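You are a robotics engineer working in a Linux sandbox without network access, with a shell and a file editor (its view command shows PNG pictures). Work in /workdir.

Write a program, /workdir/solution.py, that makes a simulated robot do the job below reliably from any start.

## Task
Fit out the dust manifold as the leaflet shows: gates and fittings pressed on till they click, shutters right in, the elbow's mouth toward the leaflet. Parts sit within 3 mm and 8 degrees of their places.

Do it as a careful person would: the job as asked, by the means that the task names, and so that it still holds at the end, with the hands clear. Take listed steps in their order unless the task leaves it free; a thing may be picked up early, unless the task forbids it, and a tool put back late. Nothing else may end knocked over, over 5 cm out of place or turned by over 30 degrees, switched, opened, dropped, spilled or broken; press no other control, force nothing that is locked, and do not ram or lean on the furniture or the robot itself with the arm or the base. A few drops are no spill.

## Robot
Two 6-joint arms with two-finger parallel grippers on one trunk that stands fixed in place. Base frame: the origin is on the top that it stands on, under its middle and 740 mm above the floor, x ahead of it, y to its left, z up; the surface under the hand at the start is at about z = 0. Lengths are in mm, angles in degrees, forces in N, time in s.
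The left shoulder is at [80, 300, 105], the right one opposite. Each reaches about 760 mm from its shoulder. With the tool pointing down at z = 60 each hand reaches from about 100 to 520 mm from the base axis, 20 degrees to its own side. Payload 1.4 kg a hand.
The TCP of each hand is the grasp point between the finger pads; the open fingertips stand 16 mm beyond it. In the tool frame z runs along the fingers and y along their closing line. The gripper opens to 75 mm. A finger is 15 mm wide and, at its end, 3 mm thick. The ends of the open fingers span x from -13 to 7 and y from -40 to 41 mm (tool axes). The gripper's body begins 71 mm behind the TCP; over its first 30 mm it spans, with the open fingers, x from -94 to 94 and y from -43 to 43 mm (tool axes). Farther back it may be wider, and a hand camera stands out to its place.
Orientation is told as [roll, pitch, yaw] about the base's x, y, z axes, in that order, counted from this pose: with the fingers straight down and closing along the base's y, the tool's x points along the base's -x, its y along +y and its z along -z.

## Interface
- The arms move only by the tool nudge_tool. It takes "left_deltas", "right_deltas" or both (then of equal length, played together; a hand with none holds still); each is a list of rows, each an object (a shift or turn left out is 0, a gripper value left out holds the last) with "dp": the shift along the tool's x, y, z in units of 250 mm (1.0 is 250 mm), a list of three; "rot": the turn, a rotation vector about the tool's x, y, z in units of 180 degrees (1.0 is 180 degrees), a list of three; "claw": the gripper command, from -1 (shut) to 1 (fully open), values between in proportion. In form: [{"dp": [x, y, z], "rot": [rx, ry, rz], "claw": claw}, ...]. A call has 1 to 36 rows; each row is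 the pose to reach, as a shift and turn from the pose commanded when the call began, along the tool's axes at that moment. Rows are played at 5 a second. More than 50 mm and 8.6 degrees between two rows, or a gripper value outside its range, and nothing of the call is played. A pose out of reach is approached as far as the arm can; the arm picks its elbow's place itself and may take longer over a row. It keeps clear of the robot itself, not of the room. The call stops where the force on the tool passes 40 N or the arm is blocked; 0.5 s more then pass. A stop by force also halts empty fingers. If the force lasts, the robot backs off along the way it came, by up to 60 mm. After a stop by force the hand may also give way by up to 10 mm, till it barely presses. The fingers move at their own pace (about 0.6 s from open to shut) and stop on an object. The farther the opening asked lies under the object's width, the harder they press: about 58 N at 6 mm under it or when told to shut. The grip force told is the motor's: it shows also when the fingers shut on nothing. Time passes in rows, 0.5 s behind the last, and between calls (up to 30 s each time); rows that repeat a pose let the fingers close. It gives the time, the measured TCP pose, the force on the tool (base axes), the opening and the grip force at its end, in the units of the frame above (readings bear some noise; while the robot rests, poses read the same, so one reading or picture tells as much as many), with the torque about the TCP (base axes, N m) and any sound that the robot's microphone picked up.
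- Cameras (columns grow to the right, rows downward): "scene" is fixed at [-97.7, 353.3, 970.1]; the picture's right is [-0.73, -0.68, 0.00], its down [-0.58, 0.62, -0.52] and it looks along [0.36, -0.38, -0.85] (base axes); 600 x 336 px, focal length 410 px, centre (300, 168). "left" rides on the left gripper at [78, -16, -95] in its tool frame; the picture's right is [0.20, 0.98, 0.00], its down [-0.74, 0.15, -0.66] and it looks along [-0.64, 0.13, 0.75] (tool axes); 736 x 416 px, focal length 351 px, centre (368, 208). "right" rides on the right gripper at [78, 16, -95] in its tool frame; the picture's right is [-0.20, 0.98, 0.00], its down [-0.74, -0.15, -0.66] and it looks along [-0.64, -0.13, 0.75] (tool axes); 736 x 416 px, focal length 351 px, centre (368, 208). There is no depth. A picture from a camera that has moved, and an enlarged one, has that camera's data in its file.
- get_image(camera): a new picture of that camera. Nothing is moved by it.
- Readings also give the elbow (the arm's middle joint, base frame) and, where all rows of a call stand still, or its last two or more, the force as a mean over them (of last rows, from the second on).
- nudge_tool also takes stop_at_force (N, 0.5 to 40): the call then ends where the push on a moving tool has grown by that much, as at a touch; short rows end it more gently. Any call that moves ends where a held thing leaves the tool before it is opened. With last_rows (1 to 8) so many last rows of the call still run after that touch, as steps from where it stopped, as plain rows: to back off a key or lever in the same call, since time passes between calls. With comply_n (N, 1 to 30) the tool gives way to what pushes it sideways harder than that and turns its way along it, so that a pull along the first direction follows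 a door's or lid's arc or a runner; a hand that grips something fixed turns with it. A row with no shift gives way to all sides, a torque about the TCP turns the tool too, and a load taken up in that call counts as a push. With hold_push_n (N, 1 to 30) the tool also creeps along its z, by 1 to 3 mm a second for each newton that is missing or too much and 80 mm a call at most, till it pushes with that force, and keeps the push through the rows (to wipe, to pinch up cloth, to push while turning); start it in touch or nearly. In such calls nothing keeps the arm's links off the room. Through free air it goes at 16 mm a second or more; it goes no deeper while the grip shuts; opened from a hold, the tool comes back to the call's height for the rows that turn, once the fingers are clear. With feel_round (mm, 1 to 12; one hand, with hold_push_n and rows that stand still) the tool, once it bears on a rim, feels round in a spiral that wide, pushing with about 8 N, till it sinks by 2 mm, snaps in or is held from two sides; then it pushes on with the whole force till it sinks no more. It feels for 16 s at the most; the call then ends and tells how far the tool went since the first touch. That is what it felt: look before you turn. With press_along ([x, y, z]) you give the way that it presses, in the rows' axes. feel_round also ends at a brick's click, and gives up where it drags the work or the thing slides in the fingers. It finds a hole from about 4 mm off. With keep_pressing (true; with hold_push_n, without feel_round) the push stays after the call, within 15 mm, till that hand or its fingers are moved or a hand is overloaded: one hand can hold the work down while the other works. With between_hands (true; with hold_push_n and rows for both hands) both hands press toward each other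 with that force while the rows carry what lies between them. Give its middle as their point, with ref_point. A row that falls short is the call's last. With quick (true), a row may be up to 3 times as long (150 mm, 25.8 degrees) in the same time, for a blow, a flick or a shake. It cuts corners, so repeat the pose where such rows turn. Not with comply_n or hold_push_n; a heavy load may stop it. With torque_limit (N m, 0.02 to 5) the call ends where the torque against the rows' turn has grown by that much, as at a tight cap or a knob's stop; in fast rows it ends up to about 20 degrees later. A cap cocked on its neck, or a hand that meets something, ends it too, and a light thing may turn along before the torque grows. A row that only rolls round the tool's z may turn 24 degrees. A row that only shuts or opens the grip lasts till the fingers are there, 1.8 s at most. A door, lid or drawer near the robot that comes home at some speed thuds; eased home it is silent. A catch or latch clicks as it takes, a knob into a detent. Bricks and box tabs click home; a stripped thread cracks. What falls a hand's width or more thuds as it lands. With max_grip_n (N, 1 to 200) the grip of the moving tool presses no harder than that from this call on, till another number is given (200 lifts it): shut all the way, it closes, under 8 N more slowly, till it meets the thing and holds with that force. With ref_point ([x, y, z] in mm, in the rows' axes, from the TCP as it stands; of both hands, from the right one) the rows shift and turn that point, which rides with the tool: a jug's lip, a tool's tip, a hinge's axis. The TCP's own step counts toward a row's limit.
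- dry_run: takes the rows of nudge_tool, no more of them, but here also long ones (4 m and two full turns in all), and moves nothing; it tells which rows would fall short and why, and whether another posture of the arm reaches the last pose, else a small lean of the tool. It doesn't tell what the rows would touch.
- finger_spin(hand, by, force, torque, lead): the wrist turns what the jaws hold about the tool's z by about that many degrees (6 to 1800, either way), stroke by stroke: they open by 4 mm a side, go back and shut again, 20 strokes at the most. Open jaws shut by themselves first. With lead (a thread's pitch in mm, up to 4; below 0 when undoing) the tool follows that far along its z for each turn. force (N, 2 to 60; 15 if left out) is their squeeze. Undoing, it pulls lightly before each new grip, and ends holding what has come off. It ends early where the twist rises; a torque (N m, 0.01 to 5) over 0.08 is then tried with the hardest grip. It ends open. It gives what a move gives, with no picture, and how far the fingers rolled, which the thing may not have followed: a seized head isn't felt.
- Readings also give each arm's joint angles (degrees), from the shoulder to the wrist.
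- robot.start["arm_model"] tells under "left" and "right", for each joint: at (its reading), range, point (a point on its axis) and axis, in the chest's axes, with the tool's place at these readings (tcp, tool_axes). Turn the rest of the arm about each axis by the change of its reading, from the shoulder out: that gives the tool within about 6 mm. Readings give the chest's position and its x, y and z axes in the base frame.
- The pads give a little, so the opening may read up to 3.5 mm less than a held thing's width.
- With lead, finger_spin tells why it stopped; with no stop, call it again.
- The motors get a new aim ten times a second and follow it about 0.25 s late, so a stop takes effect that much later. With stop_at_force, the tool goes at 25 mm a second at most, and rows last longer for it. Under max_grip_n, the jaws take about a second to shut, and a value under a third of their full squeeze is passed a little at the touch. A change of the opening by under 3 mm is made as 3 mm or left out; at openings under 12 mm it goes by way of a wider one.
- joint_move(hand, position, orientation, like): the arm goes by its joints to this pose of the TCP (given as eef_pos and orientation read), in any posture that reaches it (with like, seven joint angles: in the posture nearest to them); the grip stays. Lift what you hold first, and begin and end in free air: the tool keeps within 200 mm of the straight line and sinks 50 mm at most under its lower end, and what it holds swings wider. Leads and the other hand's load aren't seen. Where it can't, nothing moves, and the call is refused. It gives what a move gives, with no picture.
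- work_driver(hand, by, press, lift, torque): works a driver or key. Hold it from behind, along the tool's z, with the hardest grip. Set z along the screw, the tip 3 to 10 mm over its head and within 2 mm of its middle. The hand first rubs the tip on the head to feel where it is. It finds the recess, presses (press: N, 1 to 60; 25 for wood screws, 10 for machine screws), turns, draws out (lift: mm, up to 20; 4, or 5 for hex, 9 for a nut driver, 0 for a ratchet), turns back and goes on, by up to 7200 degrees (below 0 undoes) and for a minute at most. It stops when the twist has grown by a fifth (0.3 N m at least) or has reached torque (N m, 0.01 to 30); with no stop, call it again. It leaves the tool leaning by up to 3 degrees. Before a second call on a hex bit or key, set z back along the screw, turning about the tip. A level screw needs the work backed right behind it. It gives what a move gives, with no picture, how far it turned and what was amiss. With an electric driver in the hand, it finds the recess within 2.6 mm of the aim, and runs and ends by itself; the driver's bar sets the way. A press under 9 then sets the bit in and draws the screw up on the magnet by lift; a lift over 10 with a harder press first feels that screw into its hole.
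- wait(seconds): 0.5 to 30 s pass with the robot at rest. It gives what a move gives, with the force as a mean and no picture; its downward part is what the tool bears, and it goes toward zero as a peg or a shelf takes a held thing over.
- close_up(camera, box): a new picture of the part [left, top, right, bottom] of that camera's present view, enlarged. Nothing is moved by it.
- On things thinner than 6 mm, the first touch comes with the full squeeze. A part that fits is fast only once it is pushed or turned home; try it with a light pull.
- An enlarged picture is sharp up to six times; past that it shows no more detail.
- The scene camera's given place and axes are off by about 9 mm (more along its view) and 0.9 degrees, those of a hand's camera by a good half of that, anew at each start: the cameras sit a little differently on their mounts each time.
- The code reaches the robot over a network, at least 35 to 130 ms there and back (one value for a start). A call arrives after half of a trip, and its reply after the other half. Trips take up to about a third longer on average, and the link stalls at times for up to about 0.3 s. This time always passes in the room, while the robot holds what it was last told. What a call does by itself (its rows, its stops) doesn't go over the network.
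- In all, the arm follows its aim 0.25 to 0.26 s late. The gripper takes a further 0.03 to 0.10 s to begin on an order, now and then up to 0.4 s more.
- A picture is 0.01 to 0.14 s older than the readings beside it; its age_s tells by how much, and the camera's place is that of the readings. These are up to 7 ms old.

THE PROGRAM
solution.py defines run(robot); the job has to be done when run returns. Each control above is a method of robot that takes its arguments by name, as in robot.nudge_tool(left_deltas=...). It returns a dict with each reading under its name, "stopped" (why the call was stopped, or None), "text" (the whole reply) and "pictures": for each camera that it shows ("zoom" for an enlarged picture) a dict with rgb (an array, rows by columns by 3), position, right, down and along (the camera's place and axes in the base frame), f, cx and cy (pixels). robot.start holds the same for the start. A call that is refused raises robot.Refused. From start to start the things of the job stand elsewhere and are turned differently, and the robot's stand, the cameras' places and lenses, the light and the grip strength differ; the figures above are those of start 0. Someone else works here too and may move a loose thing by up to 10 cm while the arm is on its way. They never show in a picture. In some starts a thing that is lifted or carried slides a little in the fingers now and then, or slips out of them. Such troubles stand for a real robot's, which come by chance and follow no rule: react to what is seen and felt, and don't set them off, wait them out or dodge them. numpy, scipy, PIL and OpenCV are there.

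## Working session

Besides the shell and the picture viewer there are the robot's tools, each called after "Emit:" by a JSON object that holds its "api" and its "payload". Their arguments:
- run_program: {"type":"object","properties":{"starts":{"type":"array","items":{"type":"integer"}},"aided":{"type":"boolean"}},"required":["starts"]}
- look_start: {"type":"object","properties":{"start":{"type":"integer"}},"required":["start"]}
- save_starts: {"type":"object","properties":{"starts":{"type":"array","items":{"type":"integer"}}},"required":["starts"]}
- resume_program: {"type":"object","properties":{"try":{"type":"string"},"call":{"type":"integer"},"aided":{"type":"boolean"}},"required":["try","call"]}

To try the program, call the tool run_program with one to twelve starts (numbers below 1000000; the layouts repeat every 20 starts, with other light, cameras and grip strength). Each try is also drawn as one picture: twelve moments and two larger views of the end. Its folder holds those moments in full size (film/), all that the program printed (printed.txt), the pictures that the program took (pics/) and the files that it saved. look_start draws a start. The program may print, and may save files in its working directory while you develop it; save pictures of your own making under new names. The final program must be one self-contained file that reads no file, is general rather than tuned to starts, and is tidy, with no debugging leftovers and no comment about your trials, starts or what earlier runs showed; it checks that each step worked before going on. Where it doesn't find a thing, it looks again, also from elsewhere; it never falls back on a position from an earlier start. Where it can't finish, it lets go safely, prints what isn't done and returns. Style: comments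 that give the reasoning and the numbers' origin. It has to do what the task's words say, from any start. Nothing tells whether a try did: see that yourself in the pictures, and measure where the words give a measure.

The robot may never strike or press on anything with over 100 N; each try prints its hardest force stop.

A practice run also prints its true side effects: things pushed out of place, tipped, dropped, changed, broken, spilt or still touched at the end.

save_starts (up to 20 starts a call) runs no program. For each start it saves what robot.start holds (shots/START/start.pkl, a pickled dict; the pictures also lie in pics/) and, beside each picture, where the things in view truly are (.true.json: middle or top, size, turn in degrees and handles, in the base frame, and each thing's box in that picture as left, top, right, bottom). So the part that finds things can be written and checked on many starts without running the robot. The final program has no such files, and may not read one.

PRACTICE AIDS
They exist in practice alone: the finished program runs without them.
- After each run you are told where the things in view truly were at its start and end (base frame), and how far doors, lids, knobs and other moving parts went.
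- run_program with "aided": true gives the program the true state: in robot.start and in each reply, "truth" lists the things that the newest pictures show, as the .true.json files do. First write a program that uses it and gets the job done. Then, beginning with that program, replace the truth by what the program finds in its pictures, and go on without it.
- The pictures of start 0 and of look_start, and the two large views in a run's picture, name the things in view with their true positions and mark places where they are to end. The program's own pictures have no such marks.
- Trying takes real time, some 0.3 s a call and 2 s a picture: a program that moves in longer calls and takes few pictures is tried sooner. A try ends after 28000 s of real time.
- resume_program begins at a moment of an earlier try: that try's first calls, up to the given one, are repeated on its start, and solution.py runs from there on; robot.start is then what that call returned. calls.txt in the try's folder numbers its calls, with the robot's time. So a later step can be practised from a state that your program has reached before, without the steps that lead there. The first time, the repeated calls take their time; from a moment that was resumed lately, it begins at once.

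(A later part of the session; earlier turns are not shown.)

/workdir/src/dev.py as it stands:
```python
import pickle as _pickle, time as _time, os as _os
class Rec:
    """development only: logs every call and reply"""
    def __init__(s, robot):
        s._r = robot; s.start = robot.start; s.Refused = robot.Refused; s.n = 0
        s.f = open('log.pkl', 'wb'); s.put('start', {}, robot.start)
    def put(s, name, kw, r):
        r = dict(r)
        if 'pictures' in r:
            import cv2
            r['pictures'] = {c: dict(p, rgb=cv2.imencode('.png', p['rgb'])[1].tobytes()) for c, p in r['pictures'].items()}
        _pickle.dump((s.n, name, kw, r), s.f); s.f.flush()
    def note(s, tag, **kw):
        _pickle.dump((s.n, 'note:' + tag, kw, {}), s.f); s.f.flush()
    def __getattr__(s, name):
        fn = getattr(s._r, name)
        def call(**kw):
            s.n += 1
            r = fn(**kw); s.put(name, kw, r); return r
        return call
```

```bash
cd /workdir && cat s/40_vision.py s/45_manifold.py s/47_parts.py
```

```text
# ---------------------------------------------------------------------------------------------
# Fitting a mesh to the edges in a picture.

class View:
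    """A picture, with the pose of its camera. Blind are the pixels that the gripper covers."""

    def __init__(self, picture, pose):
        self.f, self.centre = picture['f'], np.array([picture['cx'], picture['cy']]) - 0.5
        self.pose = pose
        self.image = cv2.GaussianBlur(picture['rgb'].astype(np.float32), (0, 0), 0.8)
        self.size = np.array(self.image.shape[1::-1])
        self.blind = np.zeros(self.image.shape[:2], np.uint8)

    def pixels(self, c):
        return c[..., :2] / np.maximum(c[..., 2:], 1e-3) * self.f + self.centre

    def project(self, points):
        return self.pixels(apply(inv(self.pose), points))

    def lookup(self, layer, uv):
        i = np.clip(uv + 0.5, 0, self.size - 1).astype(int)
        return layer[i[..., 1], i[..., 0]]

    def shows(self, uv):
        return np.all((uv > 3) & (uv < self.size - 4), axis=-1) & (self.lookup(self.blind, uv) == 0)

    def on_level(self, uv, z):
        """Where the rays through these pixels meet the level plane at height z."""
        rays = np.c_[(uv - self.centre) / self.f, np.ones(len(uv))] @ self.pose[:3, :3].T
        return self.pose[:3, 3] + rays * ((z - self.pose[2, 3]) / np.minimum(rays[:, 2:], -1e-3))

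    def blank(self, skins, pose):
        for corners, faces in skins:
            for triangle in np.round(self.project(apply(pose, corners))).astype(np.int32)[faces]:
                cv2.fillConvexPoly(self.blind, triangle, 1)
        width = 2 * int(round(self.f / 130)) + 1         # about 1 mm at the fingertips
        self.blind = cv2.dilate(self.blind, cv2.getStructuringElement(cv2.MORPH_ELLIPSE, (width, width)))


class Edges:
    """The pieces of a mesh's edges that a view shows; others are (mesh, pose) that may hide them."""

    def __init__(self, view, mesh, pose, others=(), most=500):
        self.view = view
        M = inv(view.pose) @ pose
        sight = unit(inv(M)[:3, 3] - mesh.at)
        one, other = dot(sight, mesh.one_side), dot(sight, mesh.other_side)
        c = apply(M, mesh.at)
        wanted = ((one * other < 0) | (mesh.crease & (one > 0))) & (np.abs(dot(sight, mesh.along)) < 0.93)
        i = np.flatnonzero(wanted & (c[:, 2] > 20) & view.shows(view.pixels(c)))
        if len(i) > most:
            i = i[np.linspace(0, len(i) - 1, most).astype(int)]
        own = mesh.facing(M)
        hiding = np.concatenate([own] + [m.facing(inv(view.pose) @ P) for m, P in others])
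        i = i[~covered(c[i, :2] / c[i, 2:], c[i, 2] - 0.7, hiding)]
        self.at, self.along, c = mesh.at[i], mesh.along[i], c[i]
        # On the outline the thing lies on one side of the edge only; there the normal is made to point outward.
        normal = self.place(pose)[1]
        sides = [covered((c[:, :2] + s * normal) / c[:, 2:], np.full(len(i), 1e6), own) for s in (0.8, -0.8)]
        self.outline = sides[0] != sides[1]
        self.along[sides[0] & self.outline] *= -1

    def place(self, pose):
        """Each piece's pixel, its normal in the picture, and the pixels per mm there."""
        M = inv(self.view.pose) @ pose
        c = apply(M, self.at)
        uv = self.view.pixels(c)
        t = unit(self.view.pixels(c + 0.1 * self.along @ M[:3, :3].T) - uv)
        return uv, np.c_[t[:, 1], -t[:, 0]], self.view.f / c[:, 2]

    def match(self, pose, spread, darker=False):
        """For each piece the offset (pixels) and the weight (0 to 1) of the best edge within about spread mm."""
        uv, normal, scale = self.place(pose)
        spread = np.maximum(spread * scale, 0.5)
        steps = np.arange(-np.ceil(3 * spread.max()) - 2, np.ceil(3 * spread.max()) + 2.1)
        side = np.c_[-normal[:, 1], normal[:, 0]] * max(1.0, 0.6 * scale.mean())
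        profile = 0
        for s in (-1, 0, 1):
            p = ((uv + s * side)[:, None] + steps[:, None] * normal[:, None]).astype(np.float32)
            profile = profile + cv2.remap(self.view.image, p, None, cv2.INTER_LINEAR, borderMode=cv2.BORDER_REPLICATE) / 3
        slope = profile[:, 2:] - profile[:, :-2]
        steep = norm(slope)
        a, b, c = steep[:, :-2], steep[:, 1:-1], steep[:, 2:]
        peak = (b > a) & (b >= c) & ((slope[:, 1:-1].sum(2) > 0) | (not darker))
        where = steps[2:-2] + np.where(peak, 0.5 * (a - c) / np.minimum(a - 2 * b + c, -1e-6), 0)
        # Contrast is taken against the brightness, so that shade matters little; under 3 % it is grain.
        contrast = b / (profile[:, 2:-2].mean(2) + 40)
        weight = (peak & (contrast > 0.03)) * contrast / (contrast + 0.12) * np.exp(-0.5 * (where / spread[:, None]) ** 2)
        best = np.arange(len(uv)), weight.argmax(1)
        return where[best], weight[best], spread

    def rates(self, pose, pivot):
        """Pixels along each normal per mm of shift and per degree of turn about the pivot."""
        _, normal, scale = self.place(pose)
        points = apply(pose, self.at)
        c = apply(inv(self.view.pose), points)
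        g = (np.c_[normal, -dot(normal, c[:, :2]) / c[:, 2]] * scale[:, None]) @ self.view.pose[:3, :3].T
        return np.c_[g, np.radians(np.cross(points - pivot, g))]


class Fit:
    """A mesh's pose, drawn from a guess onto the picture's edges.

    doubt is how far the guess may be off along and about the base's axes. The edges are sought
    within each of the spreads in turn, from coarse to fine, at first mainly along the outline.
    """

    def __init__(self, view, mesh, guess, doubt, spreads, others=(), start=None, most=500):
        self.view, self.pose = view, guess if start is None else start
        self.score = self.outline = self.count = 0
        prior = np.diag(np.asarray(doubt, float) ** -2)
        for spread in spreads:
            self.edges = edges = Edges(view, mesh, self.pose, others, most)
            if len(edges.at) < 12:
                return
            for _ in range(3):
                offset, weight, width = edges.match(self.pose, spread)
                if spread > 0.9:
                    weight = weight * np.where(edges.outline, 1, 0.35)
                pivot = apply(self.pose, mesh.middle)
                J = edges.rates(self.pose, pivot)
                # Neighbouring pieces share their errors, so each counts as a third of a measurement.
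                weighted = J.T * (weight / width ** 2 / 3)
                self.firmness = weighted @ J
                step = np.linalg.solve(self.firmness + prior, weighted @ offset + prior @ between(self.pose, guess, mesh.middle))
                self.pose = twist(step, pivot) @ self.pose
        weight = edges.match(self.pose, 0.4)[1]
        self.count, self.score = len(weight), weight.mean()
        self.outline = weight[edges.outline].sum() / (edges.outline.sum() + 3)


def best_fit(view, mesh, guess, doubt, spreads, others=(), starts=(None,), hops=4):
    """The best of several fits. Rims and chamfers lie side by side, and a single fit may settle on the wrong one."""
    fit = max((Fit(view, mesh, guess, doubt, spreads, others, start) for start in starts), key=lambda f: f.score)
    random = np.random.default_rng(0)
    for _ in range(hops if fit.count else 0):
        # Each hop moves the edges by about 1.5 mm, most of all in ways that the picture leaves loose.
        pivot = apply(fit.pose, mesh.middle)
        J = fit.edges.rates(fit.pose, pivot) / fit.edges.place(fit.pose)[2][:, None]
        looseness = np.linalg.inv(J.T @ J / len(J) * 6 / 1.5 ** 2 + np.diag(np.asarray(doubt, float) ** -2))
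        start = twist(np.linalg.cholesky(looseness) @ random.normal(size=6), pivot) @ fit.pose
        fit = max(fit, Fit(view, mesh, guess, doubt, (1.1, 0.8, 0.55, 0.4), others, start), key=lambda f: f.score)
    return fit


# ---------------------------------------------------------------------------------------------
# Finding the manifold by its four coloured collars.

HUES = {'red': (0, 12, 0.45), 'yellow': (48, 9, 0.6), 'green': (130, 35, 0.35), 'blue': (218, 25, 0.4)}     # hue, +-, least saturation
COLLARS = np.array([apply(port(colour), (0, 0, 0.6 * RING)) for colour in PORTS])


def collar_blobs(view, colour):
    """The middles of the patches of this colour that are about as large as a collar would be."""
    hue, width, least = HUES[colour]
    h, s, v = cv2.split(cv2.cvtColor(view.image / 255, cv2.COLOR_RGB2HSV))
    mask = (np.abs(wrapped(h - hue)) < width) & (s > least) & (v > 0.08) & (view.blind == 0)
    found = []
    for outline in cv2.findContours(mask.astype(np.uint8), cv2.RETR_EXTERNAL, cv2.CHAIN_APPROX_NONE)[0]:
        middle, sides, _ = cv2.minAreaRect(outline)
        point = view.on_level(np.array([middle]), COLLARS[0, 2])[0]
        scale = apply(inv(view.pose), point)[2] / view.f
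        whole = view.shows(outline[:, 0] + 2 * unit(outline[:, 0] - middle)).mean() > 0.92
        if whole and 34 < max(sides) * scale < 75 and min(sides) * scale > 22:
            found.append((np.array(middle), point))
    return found


def find_manifold(view, mesh):
    """The manifold's fit in a view whose camera may be off by centimetres and degrees, or None."""
    blobs = [collar_blobs(view, colour) for colour in PORTS]
    best, row, guess = 2, None, None
    for i, j in ((0, 3), (0, 2), (1, 3)):
        for (_, a), (_, b) in itertools.product(blobs[i], blobs[j]):
            step = (b - a) / (j - i)
            if abs(norm(step) - PITCH) < 27 and abs(wrapped(heading(step) + 90)) < 30:
                misses = [min(((norm(point - a - (k - i) * step), k, uv) for uv, point in blobs[k]),
                              key=lambda m: m[0], default=(99, k, None)) for k in range(4)]
                merit = sum(1 - miss / 60 for miss, _, _ in misses if miss < 18)
                if merit > best:
                    best, row = merit, [(k, uv) for miss, k, uv in misses if miss < 18]
                    guess = shift(*(a + (1.5 - i) * step)[:2], 0) @ rz(heading(step) + 90)
    if row is None:
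        return None
    which, pixels = [k for k, _ in row], np.array([uv for _, uv in row])
    pivot = apply(guess, COLLARS.mean(0))

    def misfit(change):
        return np.r_[(view.project(apply(twist(change, pivot) @ guess, COLLARS[which])) - pixels).ravel() / 1.5,
                     change / (30, 30, 30, 4, 4, 4)]
    guess = twist(least_squares(misfit, np.zeros(6), loss='soft_l1').x, pivot) @ guess
    # Collars in a row don't tell the roll about that row, so several rolls are tried.
    starts = [guess @ twist(np.array([0, 0, 0, 0, roll, 0.0]), COLLARS.mean(0)) for roll in (0, -3.5, 3.5, -7, 7)]
    return best_fit(view, mesh, guess, (8, 8, 8, 6, 6, 4), (3, 2, 1.4, 1, 0.7, 0.5, 0.4), starts=starts, hops=12)


# ---------------------------------------------------------------------------------------------
# Finding loose parts: first by colour and shape, then by their edges.

class Tints:
    """A view's colours as logarithms, counted from the table's; that cancels the light and the colour cast."""

    def __init__(self, view, table):
        r, g, b = cv2.split(np.log(view.image + 6))
        layers = np.dstack([(r + g + b) / 3, r - g, b - g])
        self.light, red, blue = cv2.split(layers - np.median(view.lookup(layers, table), axis=0))
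        # The wood is yellowish, so all that is white, grey or black comes out about 0.2 bluer.
        self.masks = {'red': (red > 0.35) & (blue > -0.25), 'orange': (red > 0.35) & (blue < -0.33),
                      'yellow': (np.abs(red - 0.12) < 0.23) & (blue < -0.35), 'green': (red < -0.2) & (blue < -0.08),
                      'blue': (blue - red > 0.42) & (blue > 0.25), None: (np.abs(blue - red - 0.235) < 0.165) & (blue > -0.02)}

    def mask(self, colour):
        return self.masks[colour if colour in self.masks else None]


LIGHTNESS = {'black': (-3, -0.5), 'grey': (-0.95, 0.15), 'white': (-0.3, 2), 'steel': (-0.7, 2)}     # against the table
CELL = 2.5                                      # mm; shapes are compared at this grain


def seeds(view, mask):
    """Pixels that lie deep inside patches of the mask, at least a part's width apart."""
    mask = cv2.morphologyEx(mask.astype(np.uint8), cv2.MORPH_CLOSE, np.ones((5, 5), np.uint8))
    depth, found = cv2.distanceTransform(mask, cv2.DIST_L2, 3), []
    for _ in range(16):
        _, deepest, _, uv = cv2.minMaxLoc(depth)
        if deepest < 5:
            break
        point = view.on_level(np.array([uv], float), 20)[0]
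        scale = view.f / max(apply(inv(view.pose), point)[2], 60)
        cv2.circle(depth, uv, int(max(42 * scale, deepest)), 0, -1)
        if 8 < deepest / scale < 48:
            found.append(np.array(uv, float))
    return found


def shape_matches(view, evidence, uv, kind):
    """(overlap, pose) for each way that the kind can lie near this pixel, the best first.

    evidence is 1 where the picture has the part's colour, -1 where it hasn't, and 0 where that is unknown.
    """
    step = CELL * view.f / apply(inv(view.pose), view.on_level(uv[None], 20)[0])[2]
    patch = cv2.warpAffine(cv2.GaussianBlur(evidence, (0, 0), step / 2.5), np.c_[np.eye(2) * step, uv - 44 * step], (89, 89),
                           flags=cv2.INTER_LINEAR | cv2.WARP_INVERSE_MAP)
    found = []
    for rest in kind.rests:
        height = apply(rest, kind.mesh.middle)[2]
        x, y, _ = view.on_level(uv[None], height)[0]
        for yaw in [0] if kind.is_round and abs(rest[2, 2]) > 0.99 else range(0, 360, 12):
            cells = np.round((view.project(apply(shift(x, y, 0) @ rz(yaw) @ rest, kind.mesh.at)) - uv) / step) + 31
            shape = np.zeros((63, 63), np.uint8)
            shape[tuple(np.clip(cells, 0, 62).astype(int).T[::-1])] = 1
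            shape = cv2.morphologyEx(shape, cv2.MORPH_CLOSE, np.ones((3, 3), np.uint8))
            shape = cv2.dilate(shape, np.ones((3, 3), np.uint8))
            cv2.drawContours(shape, cv2.findContours(shape, cv2.RETR_EXTERNAL, cv2.CHAIN_APPROX_NONE)[0], -1, 1, -1)
            inside, fringe = cv2.erode(shape, np.ones((5, 5), np.uint8)), cv2.dilate(shape, np.ones((3, 3), np.uint8)) - cv2.erode(shape, np.ones((3, 3), np.uint8))
            kernel = (inside / max(inside.sum(), 1) - fringe / fringe.sum()).astype(np.float32) / 2
            _, overlap, _, at = cv2.minMaxLoc(cv2.matchTemplate(patch, kernel, cv2.TM_CCORR))
            there = view.on_level((uv + (np.array(at) - 13) * step)[None], height)[0]
            found.append((overlap, shift(there[0], there[1], 0) @ rz(yaw) @ rest))
    return sorted(found, key=lambda match: -match[0])


def is_alike(kind, A, B, mm, degrees):
    """Whether two poses of a part are nearly the same; a round part may be turned about its axis."""
    change = between(A, B, kind.mesh.middle)
    angle = np.degrees(np.arccos(min(1, A[:3, 2] @ B[:3, 2]))) if kind.is_round else norm(change[3:])
    return norm(change[:3]) < mm and angle < degrees


def identify(view, tints, evidence, uv, kind, colour):
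    """The best fit of this kind of part near the pixel, with its merit; None if nothing like it is there."""
    matches, guesses = shape_matches(view, evidence, uv, kind), []
    for overlap, pose in matches:
        if overlap > max(0.5, matches[0][0] - 0.15) and not any(is_alike(kind, pose, other, 99, 40) for _, other in guesses):
            guesses.append((overlap, pose))
    best = None
    for overlap, pose in guesses[:5]:
        fit = best_fit(view, kind.mesh, pose, (5, 5, 2.5, 1.2, 1.2, 10), (3, 2, 1.3, 0.9, 0.6, 0.45), hops=1)
        fit.merit = overlap * (fit.outline + fit.score)
        if fit.count and (best is None or fit.merit > best.merit):
            best = fit
    if best and colour in LIGHTNESS:
        corners = view.project(apply(best.pose, kind.mesh.corners))
        spots = corners + np.linspace(0.3, 1, 8)[:, None, None] * (corners.mean(0) - corners)
        low, high = LIGHTNESS[colour]
        if not low < np.percentile(view.lookup(tints.light, spots), 60) < high:
            return None
    return best
```

```bash
cd /workdir && cat s/50_arm.py
```

```text
# ---------------------------------------------------------------------------------------------
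# Driving one arm. Its joints are soft and sticky, and its readings are off by some degrees.

class Setback(Exception):
    """A step didn't come off; the job is taken up again from what can be seen."""


class Hopeless(Exception):
    """The job cannot go on."""


STIFFNESS = np.radians([80, 80, 80, 10, 10, 10]) * 1000     # N mm per degree, from pressing on the table
GIVE = np.array([0.35, 0.06, 0.05, 0.07, 0.1, 0.1])         # how much of a joint's lag hides in its gears
SHUT = 2.0                                                  # empty fingers hide least of the picture like this
LEVER = np.array([7.5, 7.5, 6.0, 4.2, 2.9, 1.0])            # mm at the fingertips per degree, roughly


class Arm:
    """Joint angles q are the true ones: the readings, corrected by the offsets that the cameras find."""

    def __init__(self, robot, name):
        self.robot, self.name, self.side = robot, name, 1 if name == 'left' else -1
        self.offset = np.zeros(6)
        self.band = np.array([[0.7, 1.1, 1.1, 1.0, 1.0, 0.8]] * 2)      # lag by friction, going down and up
        self.aim = None                                                 # the commanded angles, if known
        self.part = self.grip = None                                    # what it holds, and its pose in the tool
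        self.sounds = ''
        self.note(robot.start)
        picture = robot.start['pictures'][name]
        axes = np.c_[picture['right'], picture['down'], picture['along']]
        camera = shift(*picture['position']) @ twist(np.r_[0, 0, 0, rotvec(axes)], np.zeros(3))
        self.mount, self.lens = inv(self.tool) @ camera, View(picture, camera)

    def note(self, reply):
        roll, pitch, yaw = reply[self.name + '_orientation']
        read = joint_angles(self.side, shift(*reply[self.name + '_eef_pos']) @ rz(yaw) @ ry(pitch) @ rx(roll) @ DOWN)
        self.lag = np.zeros(6) if self.aim is None else self.aim - read
        self.bare = read - GIVE * np.r_[np.clip(self.lag[0], -0.6, 0.6), self.lag[1:]]
        self.opening, self.force = reply[self.name + '_grip_width'], np.array(reply[self.name + '_wrist_force'])
        self.sounds += ' '.join(str(value) for key, value in reply.items() if 'sound' in key)

    @property
    def q(self):
        return self.bare + self.offset

    @property
    def tool(self):
        return tool_pose(self.side, self.q)

    def margin(self, q):
        """How many degrees the tightest joint has left; negative out of range or out of reach."""
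        read = q - self.offset
        lift, bend, pitch = np.moveaxis(np.radians(np.cumsum(read[..., 1:4], axis=-1)), -1, 0)
        # The wrist has to stay ahead of the shoulder's upright axis; 8 mm count as a degree.
        ahead = (20 + 264 * np.sin(lift) + 245 * np.sin(bend) - 60 * np.cos(bend) + 74 * np.sin(pitch) - 40) / 8
        return np.nan_to_num(np.minimum(np.minimum(read - LOWEST, HIGHEST - read).min(-1), ahead), nan=-99)

    def anchor(self, q):
        """Go by joint_move. Rows count from the commanded pose, and only this call makes that pose known."""
        aim = np.clip(q - self.offset, LOWEST + 1.5, HIGHEST - 1.5)
        T = tool_pose(self.side, aim)
        angles = Rotation.from_matrix((T @ DOWN)[:3, :3]).as_euler('xyz', degrees=True)
        reply = self.robot.joint_move(hand=self.name, position=T[:3, 3].tolist(), orientation=angles.tolist())
        self.aim = None if reply['stopped'] else aim
        self.note(reply)

    def wake(self, q):
        """Rise from the starting pose, go to q, and find the camera's mount against two backgrounds."""
        mounts = [self.find_mount()]
        self.robot.nudge_tool(**{self.name + '_deltas': [{'dp': [0, 0, -0.14]}] * 3})
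        self.anchor(q)
        self.mount = max(mounts + [self.find_mount()], key=lambda found: found[1])[0]
        self.set_opening(SHUT)

    def play(self, aims, opening=None, **options):
        """Send commanded joint angles as rows."""
        aims = np.clip(aims, LOWEST + 0.5, HIGHEST - 0.5)
        while len(aims):
            steps = inv(tool_pose(self.side, self.aim)) @ tool_pose(self.side, aims[:36])
            # Near half a turn a rotation vector flips over, so each call stays well short of that.
            count = max(1, np.argmax(np.r_[norm(rotvec(steps)), 999] > 120))
            rows = [{'dp': (T[:3, 3] / 250).tolist(), 'rot': (rotvec(T) / 180).tolist()} for T in steps[:count]]
            if opening is not None:
                rows = [dict(row, claw=float(np.clip(opening / 37.5 - 1, -1, 1))) for row in rows]
            reply = self.robot.nudge_tool(**{self.name + '_deltas': rows}, **options)
            trouble = reply['stopped'] or next((key for key in reply if 'out of reach' in key), None)
            self.aim, aims = None if trouble else aims[count - 1], aims[count:]
            self.note(reply)
            if trouble and 'now the measured one' in trouble:
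                self.aim = self.bare
            if trouble and (self.aim is None or len(aims) or 'blocked' not in trouble):
                raise Setback(f'the {self.name} arm was stopped: {trouble}')

    def set_opening(self, opening):
        self.play([self.aim] * 5, opening)

    def follow(self, path, opening=None, pace=30, push=None, learn=True):
        """Go through these joint angles, each joint led by as much as friction holds it back.

        push (N, base axes) is a force for the fingers to bear at the end of the way.
        """
        before, aim, way, aims = self.q, self.aim, np.zeros(6), []
        for start, end in zip([before] + list(path[:-1]), path):
            moving = np.abs(end - start) * LEVER > 0.15
            way = np.where(moving, np.sign(end - start), way)
            lead = way * self.band[(way > 0).astype(int), np.arange(6)]
            for q in spaced(self.side, start, end, pace)[1:]:
                aims.append(np.where(way != 0, q - self.offset + lead, aim))
        if push is not None:
            aims[-1] = aims[-1] + self.lean_for(path[-1], push)
        rows = []
        for start, end in zip([aim] + aims[:-1], aims):
            rows += list(spaced(self.side, start, end, 48, 8.4)[1:])
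        self.play(rows + rows[-1:] * 2, opening)
        if learn and push is None:
            # A joint that moved shows its lag; one that stuck needs more lead.
            went, short = (self.q - before) * way, (path[-1] - self.q) * way
            for j in np.flatnonzero(way):
                i = int(way[j] > 0)
                gain = 0.85 * short[j] + (0.06 if abs(went[j]) < 0.04 else 0)
                self.band[i, j] = np.clip(self.band[i, j] + gain, 0.15, 2.8)

    def lean_for(self, q, force):
        """How far the command must lie beyond q for the fingertips to push with this force."""
        point = apply(tool_pose(self.side, q), (0, 0, 8))
        return np.degrees(jacobian(self.side, q, point)[:3].T @ force) / STIFFNESS

    def line(self, T, step=12):
        """Joint angles along the straight way to the tool pose T."""
        start = self.tool
        change = between(start, T)
        count = int(max(norm(change[:3]) / step, norm(change[3:]) / 4)) + 1
        path = joint_angles(self.side, np.array([twist(change * k / count, start[:3, 3]) @ start for k in range(1, count + 1)]))
        if self.margin(path).min() < -1:
            raise Setback(f'the {self.name} arm cannot reach along a straight line')
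        return path

    def glide(self, T, opening=None, pace=12, **options):
        self.follow(self.line(T, pace), opening, pace + 5, **options)

    def settle(self, T, tolerance, tries=5):
        """Bring the tool to T by its readings, to within so many mm and degrees. Tells how far it stays off."""
        for attempt in range(tries + 1):
            miss = between(self.tool, T, (0, 0, 8))
            miss = max(norm(miss[:3]), norm(miss[3:]))
            if miss < tolerance or attempt == tries:
                return miss
            self.glide(T)

    def look(self, at=None, reach=0):
        """A new picture; with a point and a reach (mm) round it, an enlarged one of that much."""
        camera = self.tool @ self.mount
        if at is None:
            picture = self.robot.get_image(camera=self.name)['pictures'][self.name]
        else:
            c = apply(inv(camera), at)
            half = np.minimum(self.lens.f * reach / max(c[2], 50) * np.array([1.5, 0.85]), self.lens.size / 2)
            centre = np.clip(self.lens.pixels(c), half, self.lens.size - half)
            corners = np.round(np.r_[centre - half, centre + half]).astype(int).tolist()
            picture = self.robot.close_up(camera=self.name, box=corners)['pictures']['zoom']
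        view = View(picture, camera)
        view.blank(gripper_skins(self.side, self.opening), self.tool)
        return view

    def lens_now(self):
        """A view without a new picture, to tell which pixels the gripper and its load leave free."""
        self.lens.pose, self.lens.blind[:] = self.mount, 0
        load = [] if self.part is None else [moved(self.grip, self.part.kind.mesh.skin)]
        self.lens.blank(gripper_skins(self.side, self.opening) + load, np.eye(4))
        return self.lens

    def find_mount(self):
        """The camera sits up to a centimetre off its given place; the open fingers show where it is."""
        view = View(self.robot.get_image(camera=self.name)['pictures'][self.name], self.mount)
        mesh, pose = Mesh(*finger_skins(self.side, self.opening), piece=1.6), np.eye(4)
        prior, eye = np.diag([8.0, 8, 8, 0.35, 0.35, 0.35]) ** 2, self.mount[:3, 3]
        for spread in (7, 6, 5, 4, 3, 3, 2, 2, 1.5, 1, 1, 0.7, 0.5, 0.4):
            edges = Edges(view, mesh, pose, most=900)
            offset, weight, width = edges.match(pose, spread, darker=True)
            use = edges.outline & (edges.at[:, 2] > -55)
            J = edges.rates(pose, eye)
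            weighted = J.T * (use * weight / width ** 2 / 3)
            pull = np.linalg.solve(prior, between(pose, np.eye(4), eye))
            pose = twist(np.linalg.solve(weighted @ J + np.linalg.inv(prior), weighted @ offset + pull), eye) @ pose
        return inv(pose) @ self.mount, weight[use].mean()


def spaced(side, start, end, mm, degrees=7.0):
    """Joint angles evenly from start to end, so close that the tool goes at most so far between two."""
    count = 1
    while True:
        path = np.linspace(start, end, count + 1)
        T = tool_pose(side, path)
        steps = inv(T[:-1]) @ T[1:]
        excess = max(norm(steps[:, :3, 3]).max() / mm, norm(rotvec(steps)).max() / degrees)
        if excess <= 1:
            return path
        count = max(count + 1, int(count * excess))


class Calibration:
    """Finds both arms' joint offsets and the manifold's place from all the pictures that showed it.

    The manifold is screwed to the level table, so each picture of it measures the camera's pose.
    """

    def __init__(self, arms):
        self.arms, self.mounts, self.sightings = arms, [arm.mount for arm in arms], []
        self.values = np.zeros(21)          # each arm: six offsets and its camera's tilt; the manifold: x, y, yaw
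        self.doubt = np.r_[[2.5, 2, 2, 3, 3, 3, 0.25, 0.25, 0.25] * 2, 1e4, 1e4, 1e3]

    @property
    def manifold(self):
        return shift(self.values[18], self.values[19], 0) @ rz(self.values[20])

    def count(self, arm):
        return sum(self.arms[s[0]] is arm for s in self.sightings)

    def add(self, arm, fit):
        if not self.sightings:
            self.values[18:] = fit.pose[0, 3], fit.pose[1, 3], heading(fit.pose[:3, 0])
        noise = 3 * np.linalg.inv(fit.firmness + 1e-3 * np.eye(6))
        self.sightings.append((self.arms.index(arm), arm.bare, inv(fit.view.pose) @ fit.pose, noise))
        for softness in (1e4, 200, 25, 25):
            self.improve(softness)
        for k, each in enumerate(self.arms):
            each.offset, each.mount = self.values[9 * k:9 * k + 6].copy(), self.mount(k)

    def mount(self, k):
        return twist(np.r_[0, 0, 0, self.values[9 * k + 6:9 * k + 9]], np.zeros(3)) @ self.mounts[k]

    def improve(self, softness):
        A, b = np.diag(self.doubt ** -2), -self.values / self.doubt ** 2
        for k, bare, seen, noise in self.sightings:
            side, q = self.arms[k].side, bare + self.values[9 * k:9 * k + 6]
            tool = tool_pose(side, q)
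            pose = tool @ self.mount(k) @ seen
            point, miss = apply(pose, (0, 0, DECK)), between(pose, self.manifold, (0, 0, DECK))
            J = np.zeros((6, 21))
            J[:, 9 * k:9 * k + 6] = by_joint = jacobian(side, q, point)
            J[:, 9 * k + 6:9 * k + 9] = np.r_[np.radians(np.cross(tool[:3, :3].T, point - tool[:3, 3])).T, tool[:3, :3]]
            J[[0, 1, 5], [18, 19, 20]] = -1
            # Play and flex leave about a tenth of a degree in each joint; sightings far off count for less.
            weight = np.linalg.inv(noise + 0.1 ** 2 * by_joint @ by_joint.T)
            weight /= 1 + miss @ weight @ miss / softness
            A, b = A + J.T @ weight @ J, b + J.T @ weight @ miss
        self.values += np.linalg.solve(A, b)
```

```bash
cd /workdir && cat s/60_table.py s/70_scout.py d/dev.py d/survey.py dl.py
```

```text
# ---------------------------------------------------------------------------------------------
# What stands on the table, and ways for the arms past it.

HOME = np.array([25.0, -15, 85, 75, 0, 0])      # high and drawn in, the hand over the table's near corner
TRUNK = [drum(60, 0, 80), box(-260, 30, -35, 35, 0, 800)]
MANIFOLD = [box(-42, 42, -185, 185, 0, DECK), box(-58.4, 58.4, -185, 185, 0, 8), box(-26, 26, -230, -185, 0, DECK)]
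LEAFLET = placed(shift(80, 0, 0) @ ry(30), [box(0, 130, -245, 245, -60, 335)])     # with room for how it may stand
UNSEEN = [box(430, 900, -520, 400, 0, 290), box(0, 900, -700, 700, 0, 70)]         # until the manifold is found
CRUISE, BERTH = 65.0, 18.0                      # least height and clearance on the way from place to place


class Part:
    """A loose part. Its pose is None while it isn't known; its seat is its place on the manifold."""

    def __init__(self, kind, colour, seat=None):
        self.kind, self.colour, self.seat = kind, colour, seat
        self.pose, self.fitted = None, False

    def __str__(self):
        return f'{self.colour} {self.kind.name}'


class Table:
    def __init__(self, arms, calibration, parts):
        self.arms, self.calibration, self.parts = arms, calibration, parts
        self.random = np.random.default_rng(0)

    @property
    def manifold(self):
        return self.calibration.manifold

    def other(self, arm):
        return self.arms[arm is self.arms[0]]

    def pose_of(self, part):
        return self.manifold @ part.seat if part.fitted else part.pose

    def standing(self, without=()):
        held = [arm.part for arm in self.arms]
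        return [part for part in self.parts if part not in held and part not in without and self.pose_of(part) is not None]

    def fixtures(self):
        if not self.calibration.sightings:
            return TRUNK + UNSEEN
        collars = [solid for colour in PORTS for solid in placed(port(colour), [drum(24.7, 0, RING)])]
        return TRUNK + placed(self.manifold, MANIFOLD + LEAFLET + collars)

    def solids(self, arm, without=(), parked=False):
        """All that this arm could meet; parked tells that the other arm will have gone home by then."""
        other = self.other(arm)
        near, far = arm_solids(other.side, home(other) if parked else other.q)
        parts = [solid for part in self.standing(without) for solid in placed(self.pose_of(part), part.kind.solids)]
        return self.fixtures() + near + far + parts

    def gaps(self, arm, qs, hand, solids, floor=0.0):
        """At each of these joint angles, how far the arm and the balls on its hand stay from everything."""
        qs = np.atleast_2d(qs)
        riding = carried(tool_pose(arm.side, qs), hand)
        balls = np.concatenate([riding, arm_balls(arm.side, qs)], axis=1)
        own = [clearance(arm_solids(arm.side, q)[0], r).min() for q, r in zip(qs, riding)]
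        balls[..., 3] += max(0, 24 - 8 * self.calibration.count(arm))       # uncalibrated, it may be centimetres off
        return np.min([clearance(solids, balls).min(1), (balls[..., 2] - balls[..., 3]).min(1) - floor, own], axis=0)

    def route(self, arm, goal):
        """Joint angles to pass on the way to goal: up, across and down again. None if there is no way."""
        hand, solids, start = hand_balls(arm), self.solids(arm), arm.q

        def clear(a, b, least, floor=0.0):
            return self.gaps(arm, spaced(arm.side, a, b, 14), hand, solids, floor).min() >= least

        def ways_up(q):
            # Turning the shoulder alone lifts the hand nearly straight, and never runs the wrist into its stop.
            least = min(self.gaps(arm, q, hand, solids)[0], 8) - 1.5
            radius = max(norm(tool_pose(arm.side, q)[:2, 3] - (60, 300 * arm.side)), 200)
            ups = [q - (0, np.degrees(rise / radius), 0, 0, 0, 0) for rise in (0, 35, 70, 110, 170)]
            return [up for up in ups if arm.margin(up) > -2 and clear(up, up, BERTH, CRUISE - BERTH) and clear(q, up, least)]

        if norm(between(arm.tool, tool_pose(arm.side, goal))[:3]) < 60 and np.abs(goal - start).max() < 25:
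            if clear(start, goal, min(self.gaps(arm, [start, goal], hand, solids).min(), 8) - 1.5):
                return [goal]
        leaving, arriving = ways_up(start), ways_up(goal)
        pairs = sorted(((i + j, i, j) for i in range(len(leaving)) for j in range(len(arriving))))
        for _, i, j in pairs:
            if clear(leaving[i], arriving[j], BERTH, CRUISE - BERTH):
                return [leaving[i], arriving[j], goal]
        for _ in range(40 if pairs else 0):
            a, b = leaving[self.random.integers(len(leaving))], arriving[self.random.integers(len(arriving))]
            via = (a + b) / 2 + self.random.normal((0, -15, -5, 0, 0, 0), (15, 15, 20, 20, 20, 20))
            if arm.margin(via) > 3 and clear(a, via, BERTH, CRUISE - BERTH) and clear(via, b, BERTH, CRUISE - BERTH):
                return [a, via, b, goal]
        return None

    def go(self, arm, goal):
        """Move there if there is a way. The arm halts at each bend, for its lag would cut the corner."""
        route = self.route(arm, goal)
        for q in route or []:
            if norm((q - arm.q) * LEVER) > 4:
                arm.follow([q], learn=False)
        return route is not None

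    def lookouts(self, arm, targets, distances, steepest=90, flattest=45, count=2500):
        """Joint angles, drawn at random, that turn the camera to one of the targets from a safe place."""
        def draw(low, high):
            return self.random.uniform(low, high, count)
        at = targets[self.random.integers(len(targets), size=count)]
        # The gripper fills the picture's lower middle, so the target is put 12 degrees over the centre.
        camera = (shift(*at.T) @ rz(draw(-180, 180)) @ ry(90 - draw(flattest, steepest)) @ rx(180) @ rz(draw(-180, 180))
                  @ shift(0, 0, -draw(*distances)) @ rx(-12))
        tools = camera @ inv(arm.mount)
        qs = joint_angles(arm.side, tools)
        inside = (np.abs(tools[:, 1, 3]) < 580) & (tools[:, 0, 3] > 90) & (tools[:, 2, 3] > CRUISE + 25)
        return qs[inside & (arm.margin(qs) > 4) & (np.abs(qs[:, 4]) < 60)]

    def in_sight(self, arm, qs, points, reach=0.0, solids=None):
        """Which points the camera would show from each of qs, with reach mm of the table round them."""
        cameras = tool_pose(arm.side, qs) @ arm.mount
        lens, seen = arm.lens_now(), True
        for step in [(0, 0, 0)] + [(reach, 0, 0), (-reach, 0, 0), (0, reach, 0), (0, -reach, 0)] * (reach > 0):
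            c = apply(inv(cameras), points + step)
            seen = seen & (c[..., 2] > 60) & lens.shows(lens.pixels(c))
        if solids is not None:
            for row, q, camera in zip(seen, qs, cameras):
                row[row] = ~screened(solids + arm_solids(arm.side, q)[0], camera[:3, 3], points[row])
        return seen


def home(arm):
    return HOME * (arm.side, 1, 1, 1, 1, 1)


def hand_balls(arm):
    balls = gripper_balls(arm.side, arm.opening)
    return balls if arm.part is None else np.r_[balls, carried(arm.grip, arm.part.kind.balls)]


# ---------------------------------------------------------------------------------------------
# Looking round: first for the manifold, which also calibrates the arms, then for the parts.

def grid(x0, x1, y0, y1, step, z=0.0):
    return np.array([(x, y, z) for x in np.arange(x0, x1 + 1, step) for y in np.arange(y0, y1 + 1, step)])


class Scout(Table):
    def __init__(self, arms, parts):
        super().__init__(arms, Calibration(arms), parts)
        self.mesh = manifold_mesh()

    def go_home(self, arm):
        if norm((arm.q - home(arm)) * LEVER) > 40 and not self.go(arm, home(arm)):
            raise Setback(f'the {arm.name} arm finds no way home')

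    def go_to_best(self, arm, qs, merits):
        """Move to the best of these joint angles that is clear of everything and has a way to it."""
        self.go_home(self.other(arm))
        hand, solids = hand_balls(arm), self.solids(arm)
        order = [i for i in np.argsort(-merits)[:60] if merits[i] > 0]
        roomy = (qs[i] for i in order if self.gaps(arm, qs[i], hand, solids, CRUISE - BERTH)[0] > BERTH + 12)
        return any(self.go(arm, q) for q in itertools.islice(roomy, 6))

    def calibrate(self):
        """Show the manifold to each camera from several postures, as unlike each other as can be."""
        places = grid(380, 470, -300, 150, 45)          # where it may stand: ahead, within both arms' reach
        rows = (places[:, None] + COLLARS).reshape(-1, 3)
        untried = np.ones(len(places))
        for arm in self.arms * 6:
            qs = self.lookouts(arm, places, (360, 520), flattest=40)
            whole = self.covers(arm, qs, rows, farthest=580).reshape(len(qs), -1, 4).all(2)
            if self.go_to_best(arm, qs, whole @ untried) and self.sight_manifold(arm):
                break
            untried[self.covers(arm, arm.q[None], rows, farthest=580).reshape(-1, 4).all(1)] *= 0.1
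        else:
            raise Hopeless('the manifold was not found')
        for arm in self.arms:
            tried = [s[1] for s in self.calibration.sightings if self.arms[s[0]] is arm] or [home(arm)]
            while self.calibration.count(arm) < 5 and len(tried) < 12:
                collars = apply(self.manifold, COLLARS)
                qs = self.lookouts(arm, collars[1:3], (230, 440), flattest=38, count=5000)
                qs = qs[self.in_sight(arm, qs, collars, 45, placed(self.manifold, LEAFLET)).all(1)]
                unlike = norm((qs[:, None] - np.array(tried)) * (1, 1, 1, 1, 1, 0.5)).min(1)
                far = norm((tool_pose(arm.side, qs) @ arm.mount)[:, :3, 3] - collars.mean(0))
                if self.go_to_best(arm, qs, unlike / far):
                    self.sight_manifold(arm)
                tried.append(arm.q)
            if self.calibration.count(arm) < 3:
                raise Hopeless(f'the {arm.name} camera could not be calibrated')

    def sight_manifold(self, arm):
        fit = find_manifold(arm.look(), self.mesh)
        if fit and fit.score > 0.33:
            self.calibration.add(arm, fit)
            return True
        return False

    def search(self, wanted):
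        """Look over the table, piece by piece, till wanted() is content or all of it has been seen."""
        cells = grid(20, 700, -580, 580, 40, 15.0) + (0, self.manifold[1, 3], 0)
        cells = cells[(np.abs(cells[:, 1]) < 720) & (clearance(self.fixed_ground(), np.c_[cells, np.zeros(len(cells))]) > 20)]
        for _ in range(16):
            if wanted() or len(cells) < 4:
                break
            offers = []
            for arm in self.arms:
                qs = self.lookouts(arm, cells, (280, 430), flattest=55)
                qs = qs[np.argsort(-self.covers(arm, qs, cells).sum(1))[:60]]
                merits = self.covers(arm, qs, cells, self.solids(arm, self.parts, parked=True)).sum(1)
                offers.append((merits.max(initial=0) * (1 if norm(arm.q - home(arm)) < 10 else 1.5), arm, qs, merits))
            _, arm, qs, merits = max(offers, key=lambda offer: offer[0])
            if self.go_to_best(arm, qs, merits):
                self.notice(arm, arm.look())
                cells = cells[~self.covers(arm, arm.q[None], cells, self.solids(arm, self.parts))[0]]
        return wanted()

    def fixed_ground(self):
        feet = [solid for arm in self.arms for solid in arm_solids(arm.side, home(arm))[0][:2]]
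        return self.fixtures() + feet

    def covers(self, arm, qs, cells, solids=None, farthest=520):
        """Which cells the camera would show whole, from near enough and steeply enough to tell the parts."""
        sight = (tool_pose(arm.side, qs) @ arm.mount)[:, None, :3, 3] - cells
        return self.in_sight(arm, qs, cells, 40, solids) & (norm(sight) < farthest) & (sight[..., 2] > 0.6 * norm(sight))

    def notice(self, arm, view):
        pass


import pickle as _pickle, time as _time
np.set_printoptions(precision=2, suppress=True, linewidth=170)
class Rec:
    def __init__(s, robot):
        s._r = robot; s.start = robot.start; s.Refused = robot.Refused; s.n = 0; s.truth = robot.start.get('truth'); s.t = 0
        s.f = open('log.pkl', 'wb'); s.put('start', {}, robot.start)
    def put(s, name, kw, r):
        r = dict(r); r.pop('text', None) if name != 'dry_run' and not r.get('stopped') else None
        if 'pictures' in r:
            r['pictures'] = {c: dict(p, rgb=cv2.imencode('.png', p['rgb'])[1].tobytes()) for c, p in r['pictures'].items()}
        _pickle.dump((s.n, name, kw, r), s.f); s.f.flush()
    def note(s, tag, **kw):
        _pickle.dump((s.n, 'note:' + tag, kw, {}), s.f); s.f.flush()
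    def __getattr__(s, name):
        fn = getattr(s._r, name)
        def call(**kw):
            s.n += 1
            r = fn(**kw); s.put(name, kw, r)
            s.truth = r.get('truth', s.truth); s.t = r.get('time_s', s.t)
            for k, v in r.items():
                if 'sound' in k or 'heard' in k or ('out of reach' in k and s.n > 8) or (k == 'stopped' and v): print(f'  [{s.n}] {k}: {v}')
            return r
        return call
_dbg = open('debug.txt', 'w')
def dbg(*a): print(*a, file=_dbg, flush=True)
def euler(T): return np.r_[T[:3, 3], Rotation.from_matrix(T[:3, :3]).as_euler('xyz', degrees=True)]
_look = Arm.look
def _look2(self, at=None, reach=0):
    v = _look(self, at, reach); v.n = self.robot.n
    self.robot.note('look', arm=self.name, camera=v.pose, tool=self.tool, opening=self.opening, bare=self.bare, offset=self.offset, grip=self.grip, part=str(self.part))
    return v
Arm.look = _look2
_add = Calibration.add
def _add2(self, arm, fit):
    before = between(fit.pose, self.manifold, (0, 0, DECK)) if self.sightings else 0
    _add(self, arm, fit)
    P = arm.tool @ arm.mount @ inv(fit.view.pose) @ fit.pose
    dbg(f'[{arm.robot.n}] sight {arm.name} {fit.score:.2f} q', np.round(arm.q), 'miss', before, '->', between(P, self.manifold, (0, 0, DECK)))
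    arm.robot.note('calib', values=self.values.copy(), mounts=self.mounts, manifold=self.manifold)
Calibration.add = _add2
_play = Arm.play
def _play2(self, aims, opening=None, **o):
    q0 = self.bare
    try: _play(self, aims, opening, **o)
    finally:
        self.robot.note('play', arm=self.name, aim=np.array(aims[-1]), lag=self.lag, bare=self.bare, q0=q0, rows=len(aims), force=self.force)
        if np.abs(self.lag).max() > 3 and self.part is None: print(f'  [{self.robot.n}] big lag', self.lag, 'at', self.aim)
Arm.play = _play2
def run(robot):
    robot = Rec(robot); t0 = _time.time()
    arms = [Arm(robot, n) for n in ('left', 'right')]
    for a in arms: a.wake(home(a))
    S = Scout(arms, [])
    S.calibrate()
    dbg('values', S.calibration.values, _time.time() - t0)
    robot.note('search')
    S.search(lambda: False)
    print('done', robot.n, robot.t, _time.time() - t0, _time.process_time())
# development: load the library and helpers
import glob,pickle,time,os,sys,json
for f in sorted(glob.glob('/workdir/s/*.py')): exec(compile(open(f).read(),f,'exec'))
np.set_printoptions(precision=2,suppress=True,linewidth=170)
def load(run,decode=True):
    f=sorted(glob.glob(f'/workdir/runs/{run}*/**/log.pkl',recursive=True))[0];out=[]
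    with open(f,'rb') as h:
        while True:
            try: e=pickle.load(h)
            except EOFError: break
            if decode:
              for p in e[3].get('pictures',{}).values(): p['rgb']=cv2.imdecode(np.frombuffer(p['rgb'],np.uint8),1)
            out.append(e)
    return out
def draw(view,items,k=1,flip=True):
    im=cv2.resize(np.clip(view.image,0,255).astype(np.uint8),None,fx=k,fy=k,interpolation=cv2.INTER_CUBIC)
    for n,it in enumerate(items):
        m,P=it[:2];col=it[2] if len(it)>2 else (255,0,255)
        e=Edges(view,m,P,[(a[0],a[1]) for j,a in enumerate(items) if j!=n] if len(items)<4 else (),most=3000)
        for u in (e.place(P)[0]+.5)*k-.5 if len(e.at) else []: cv2.circle(im,tuple(np.round(u*16).astype(int).tolist()),10,col,-1,cv2.LINE_AA,4)
    return np.ascontiguousarray(im[::-1,::-1]) if flip else im
def label(im,text): return cv2.putText(np.ascontiguousarray(im),text,(4,14),0,.45,(255,0,255),1,cv2.LINE_AA)
def save(ims,path='/workdir/tmp/m.png',cols=2,w=None):
    if w: ims=[cv2.resize(i,(w,int(i.shape[0]*w/i.shape[1])),interpolation=cv2.INTER_AREA) for i in ims]
    H=max(i.shape[0] for i in ims);W=max(i.shape[1] for i in ims);R=-(-len(ims)//cols);M=np.zeros((H*R,W*min(cols,len(ims)),3),np.uint8)
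    for k,i in enumerate(ims): M[k//cols*H:k//cols*H+i.shape[0],k%cols*W:k%cols*W+i.shape[1]]=i
    cv2.imwrite(path,M[:,:,::-1])
def euler(T): return np.r_[T[:3,3],Rotation.from_matrix(T[:3,:3]).as_euler('xyz',degrees=True)]
def views(run):
    """the logged looks: View with .n,.arm,.info,.truth; .final = pose by the last calibration"""
    L=load(run);out=[];cal=([e[2] for e in L if e[1]=='note:calib'] or [None])[-1];phase='cal'
    for n,name,kw,r in L:
        if 'pictures' in r and name in('get_image','close_up'): pic=r['pictures'].get('zoom') or r['pictures'][kw['camera']];truth=r.get('truth')
        if name=='note:search': phase='search'
        if name=='note:look':
            v=View(pic,kw['camera']);side=1 if kw['arm']=='left' else -1;v.blank(gripper_skins(side,kw['opening']),kw['tool'])
            v.n,v.arm,v.info,v.truth,v.side,v.phase,v.rgb=n,kw['arm'],kw,truth,side,phase,pic['rgb'];v.manifold=cal and cal['manifold'];out.append(v)
    return out
def calviews(run):
    """views with the pose given by the run's last calibration"""
    L=load(run,False);cal=[e[2] for e in L if e[1]=='note:calib'][-1];V=views(run);things={}
    for e in L:
        for t in e[3].get('truth',[]): things[(t['name'],tuple(t['centre']))]=t
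    for v in V:
        k=int(v.side<0);x=cal['values'][9*k:9*k+9]
        v.pose=tool_pose(v.side,v.info['bare']+x[:6])@twist(np.r_[0,0,0,x[6:]],np.zeros(3))@cal['mounts'][k];v.things=list(things.values())
    return V
def kind_of(name):
    for key,k,c in (('shutter','shutter','steel'),('gate','gate',name.split()[0]),('elbow','elbow','black'),('reducer','reducer','grey'),('cuff','cuff','orange'),('blanking','cap','white')):
        if key in name: return k,c
    return None,None
def silhouette(v,mesh,P):
    m=np.zeros(v.blind.shape,np.uint8)
    for tri in np.round(v.pixels(mesh.facing(inv(v.pose)@P))*8).astype(np.int32): cv2.fillConvexPoly(m,tri,1,8,3)
    return m
```

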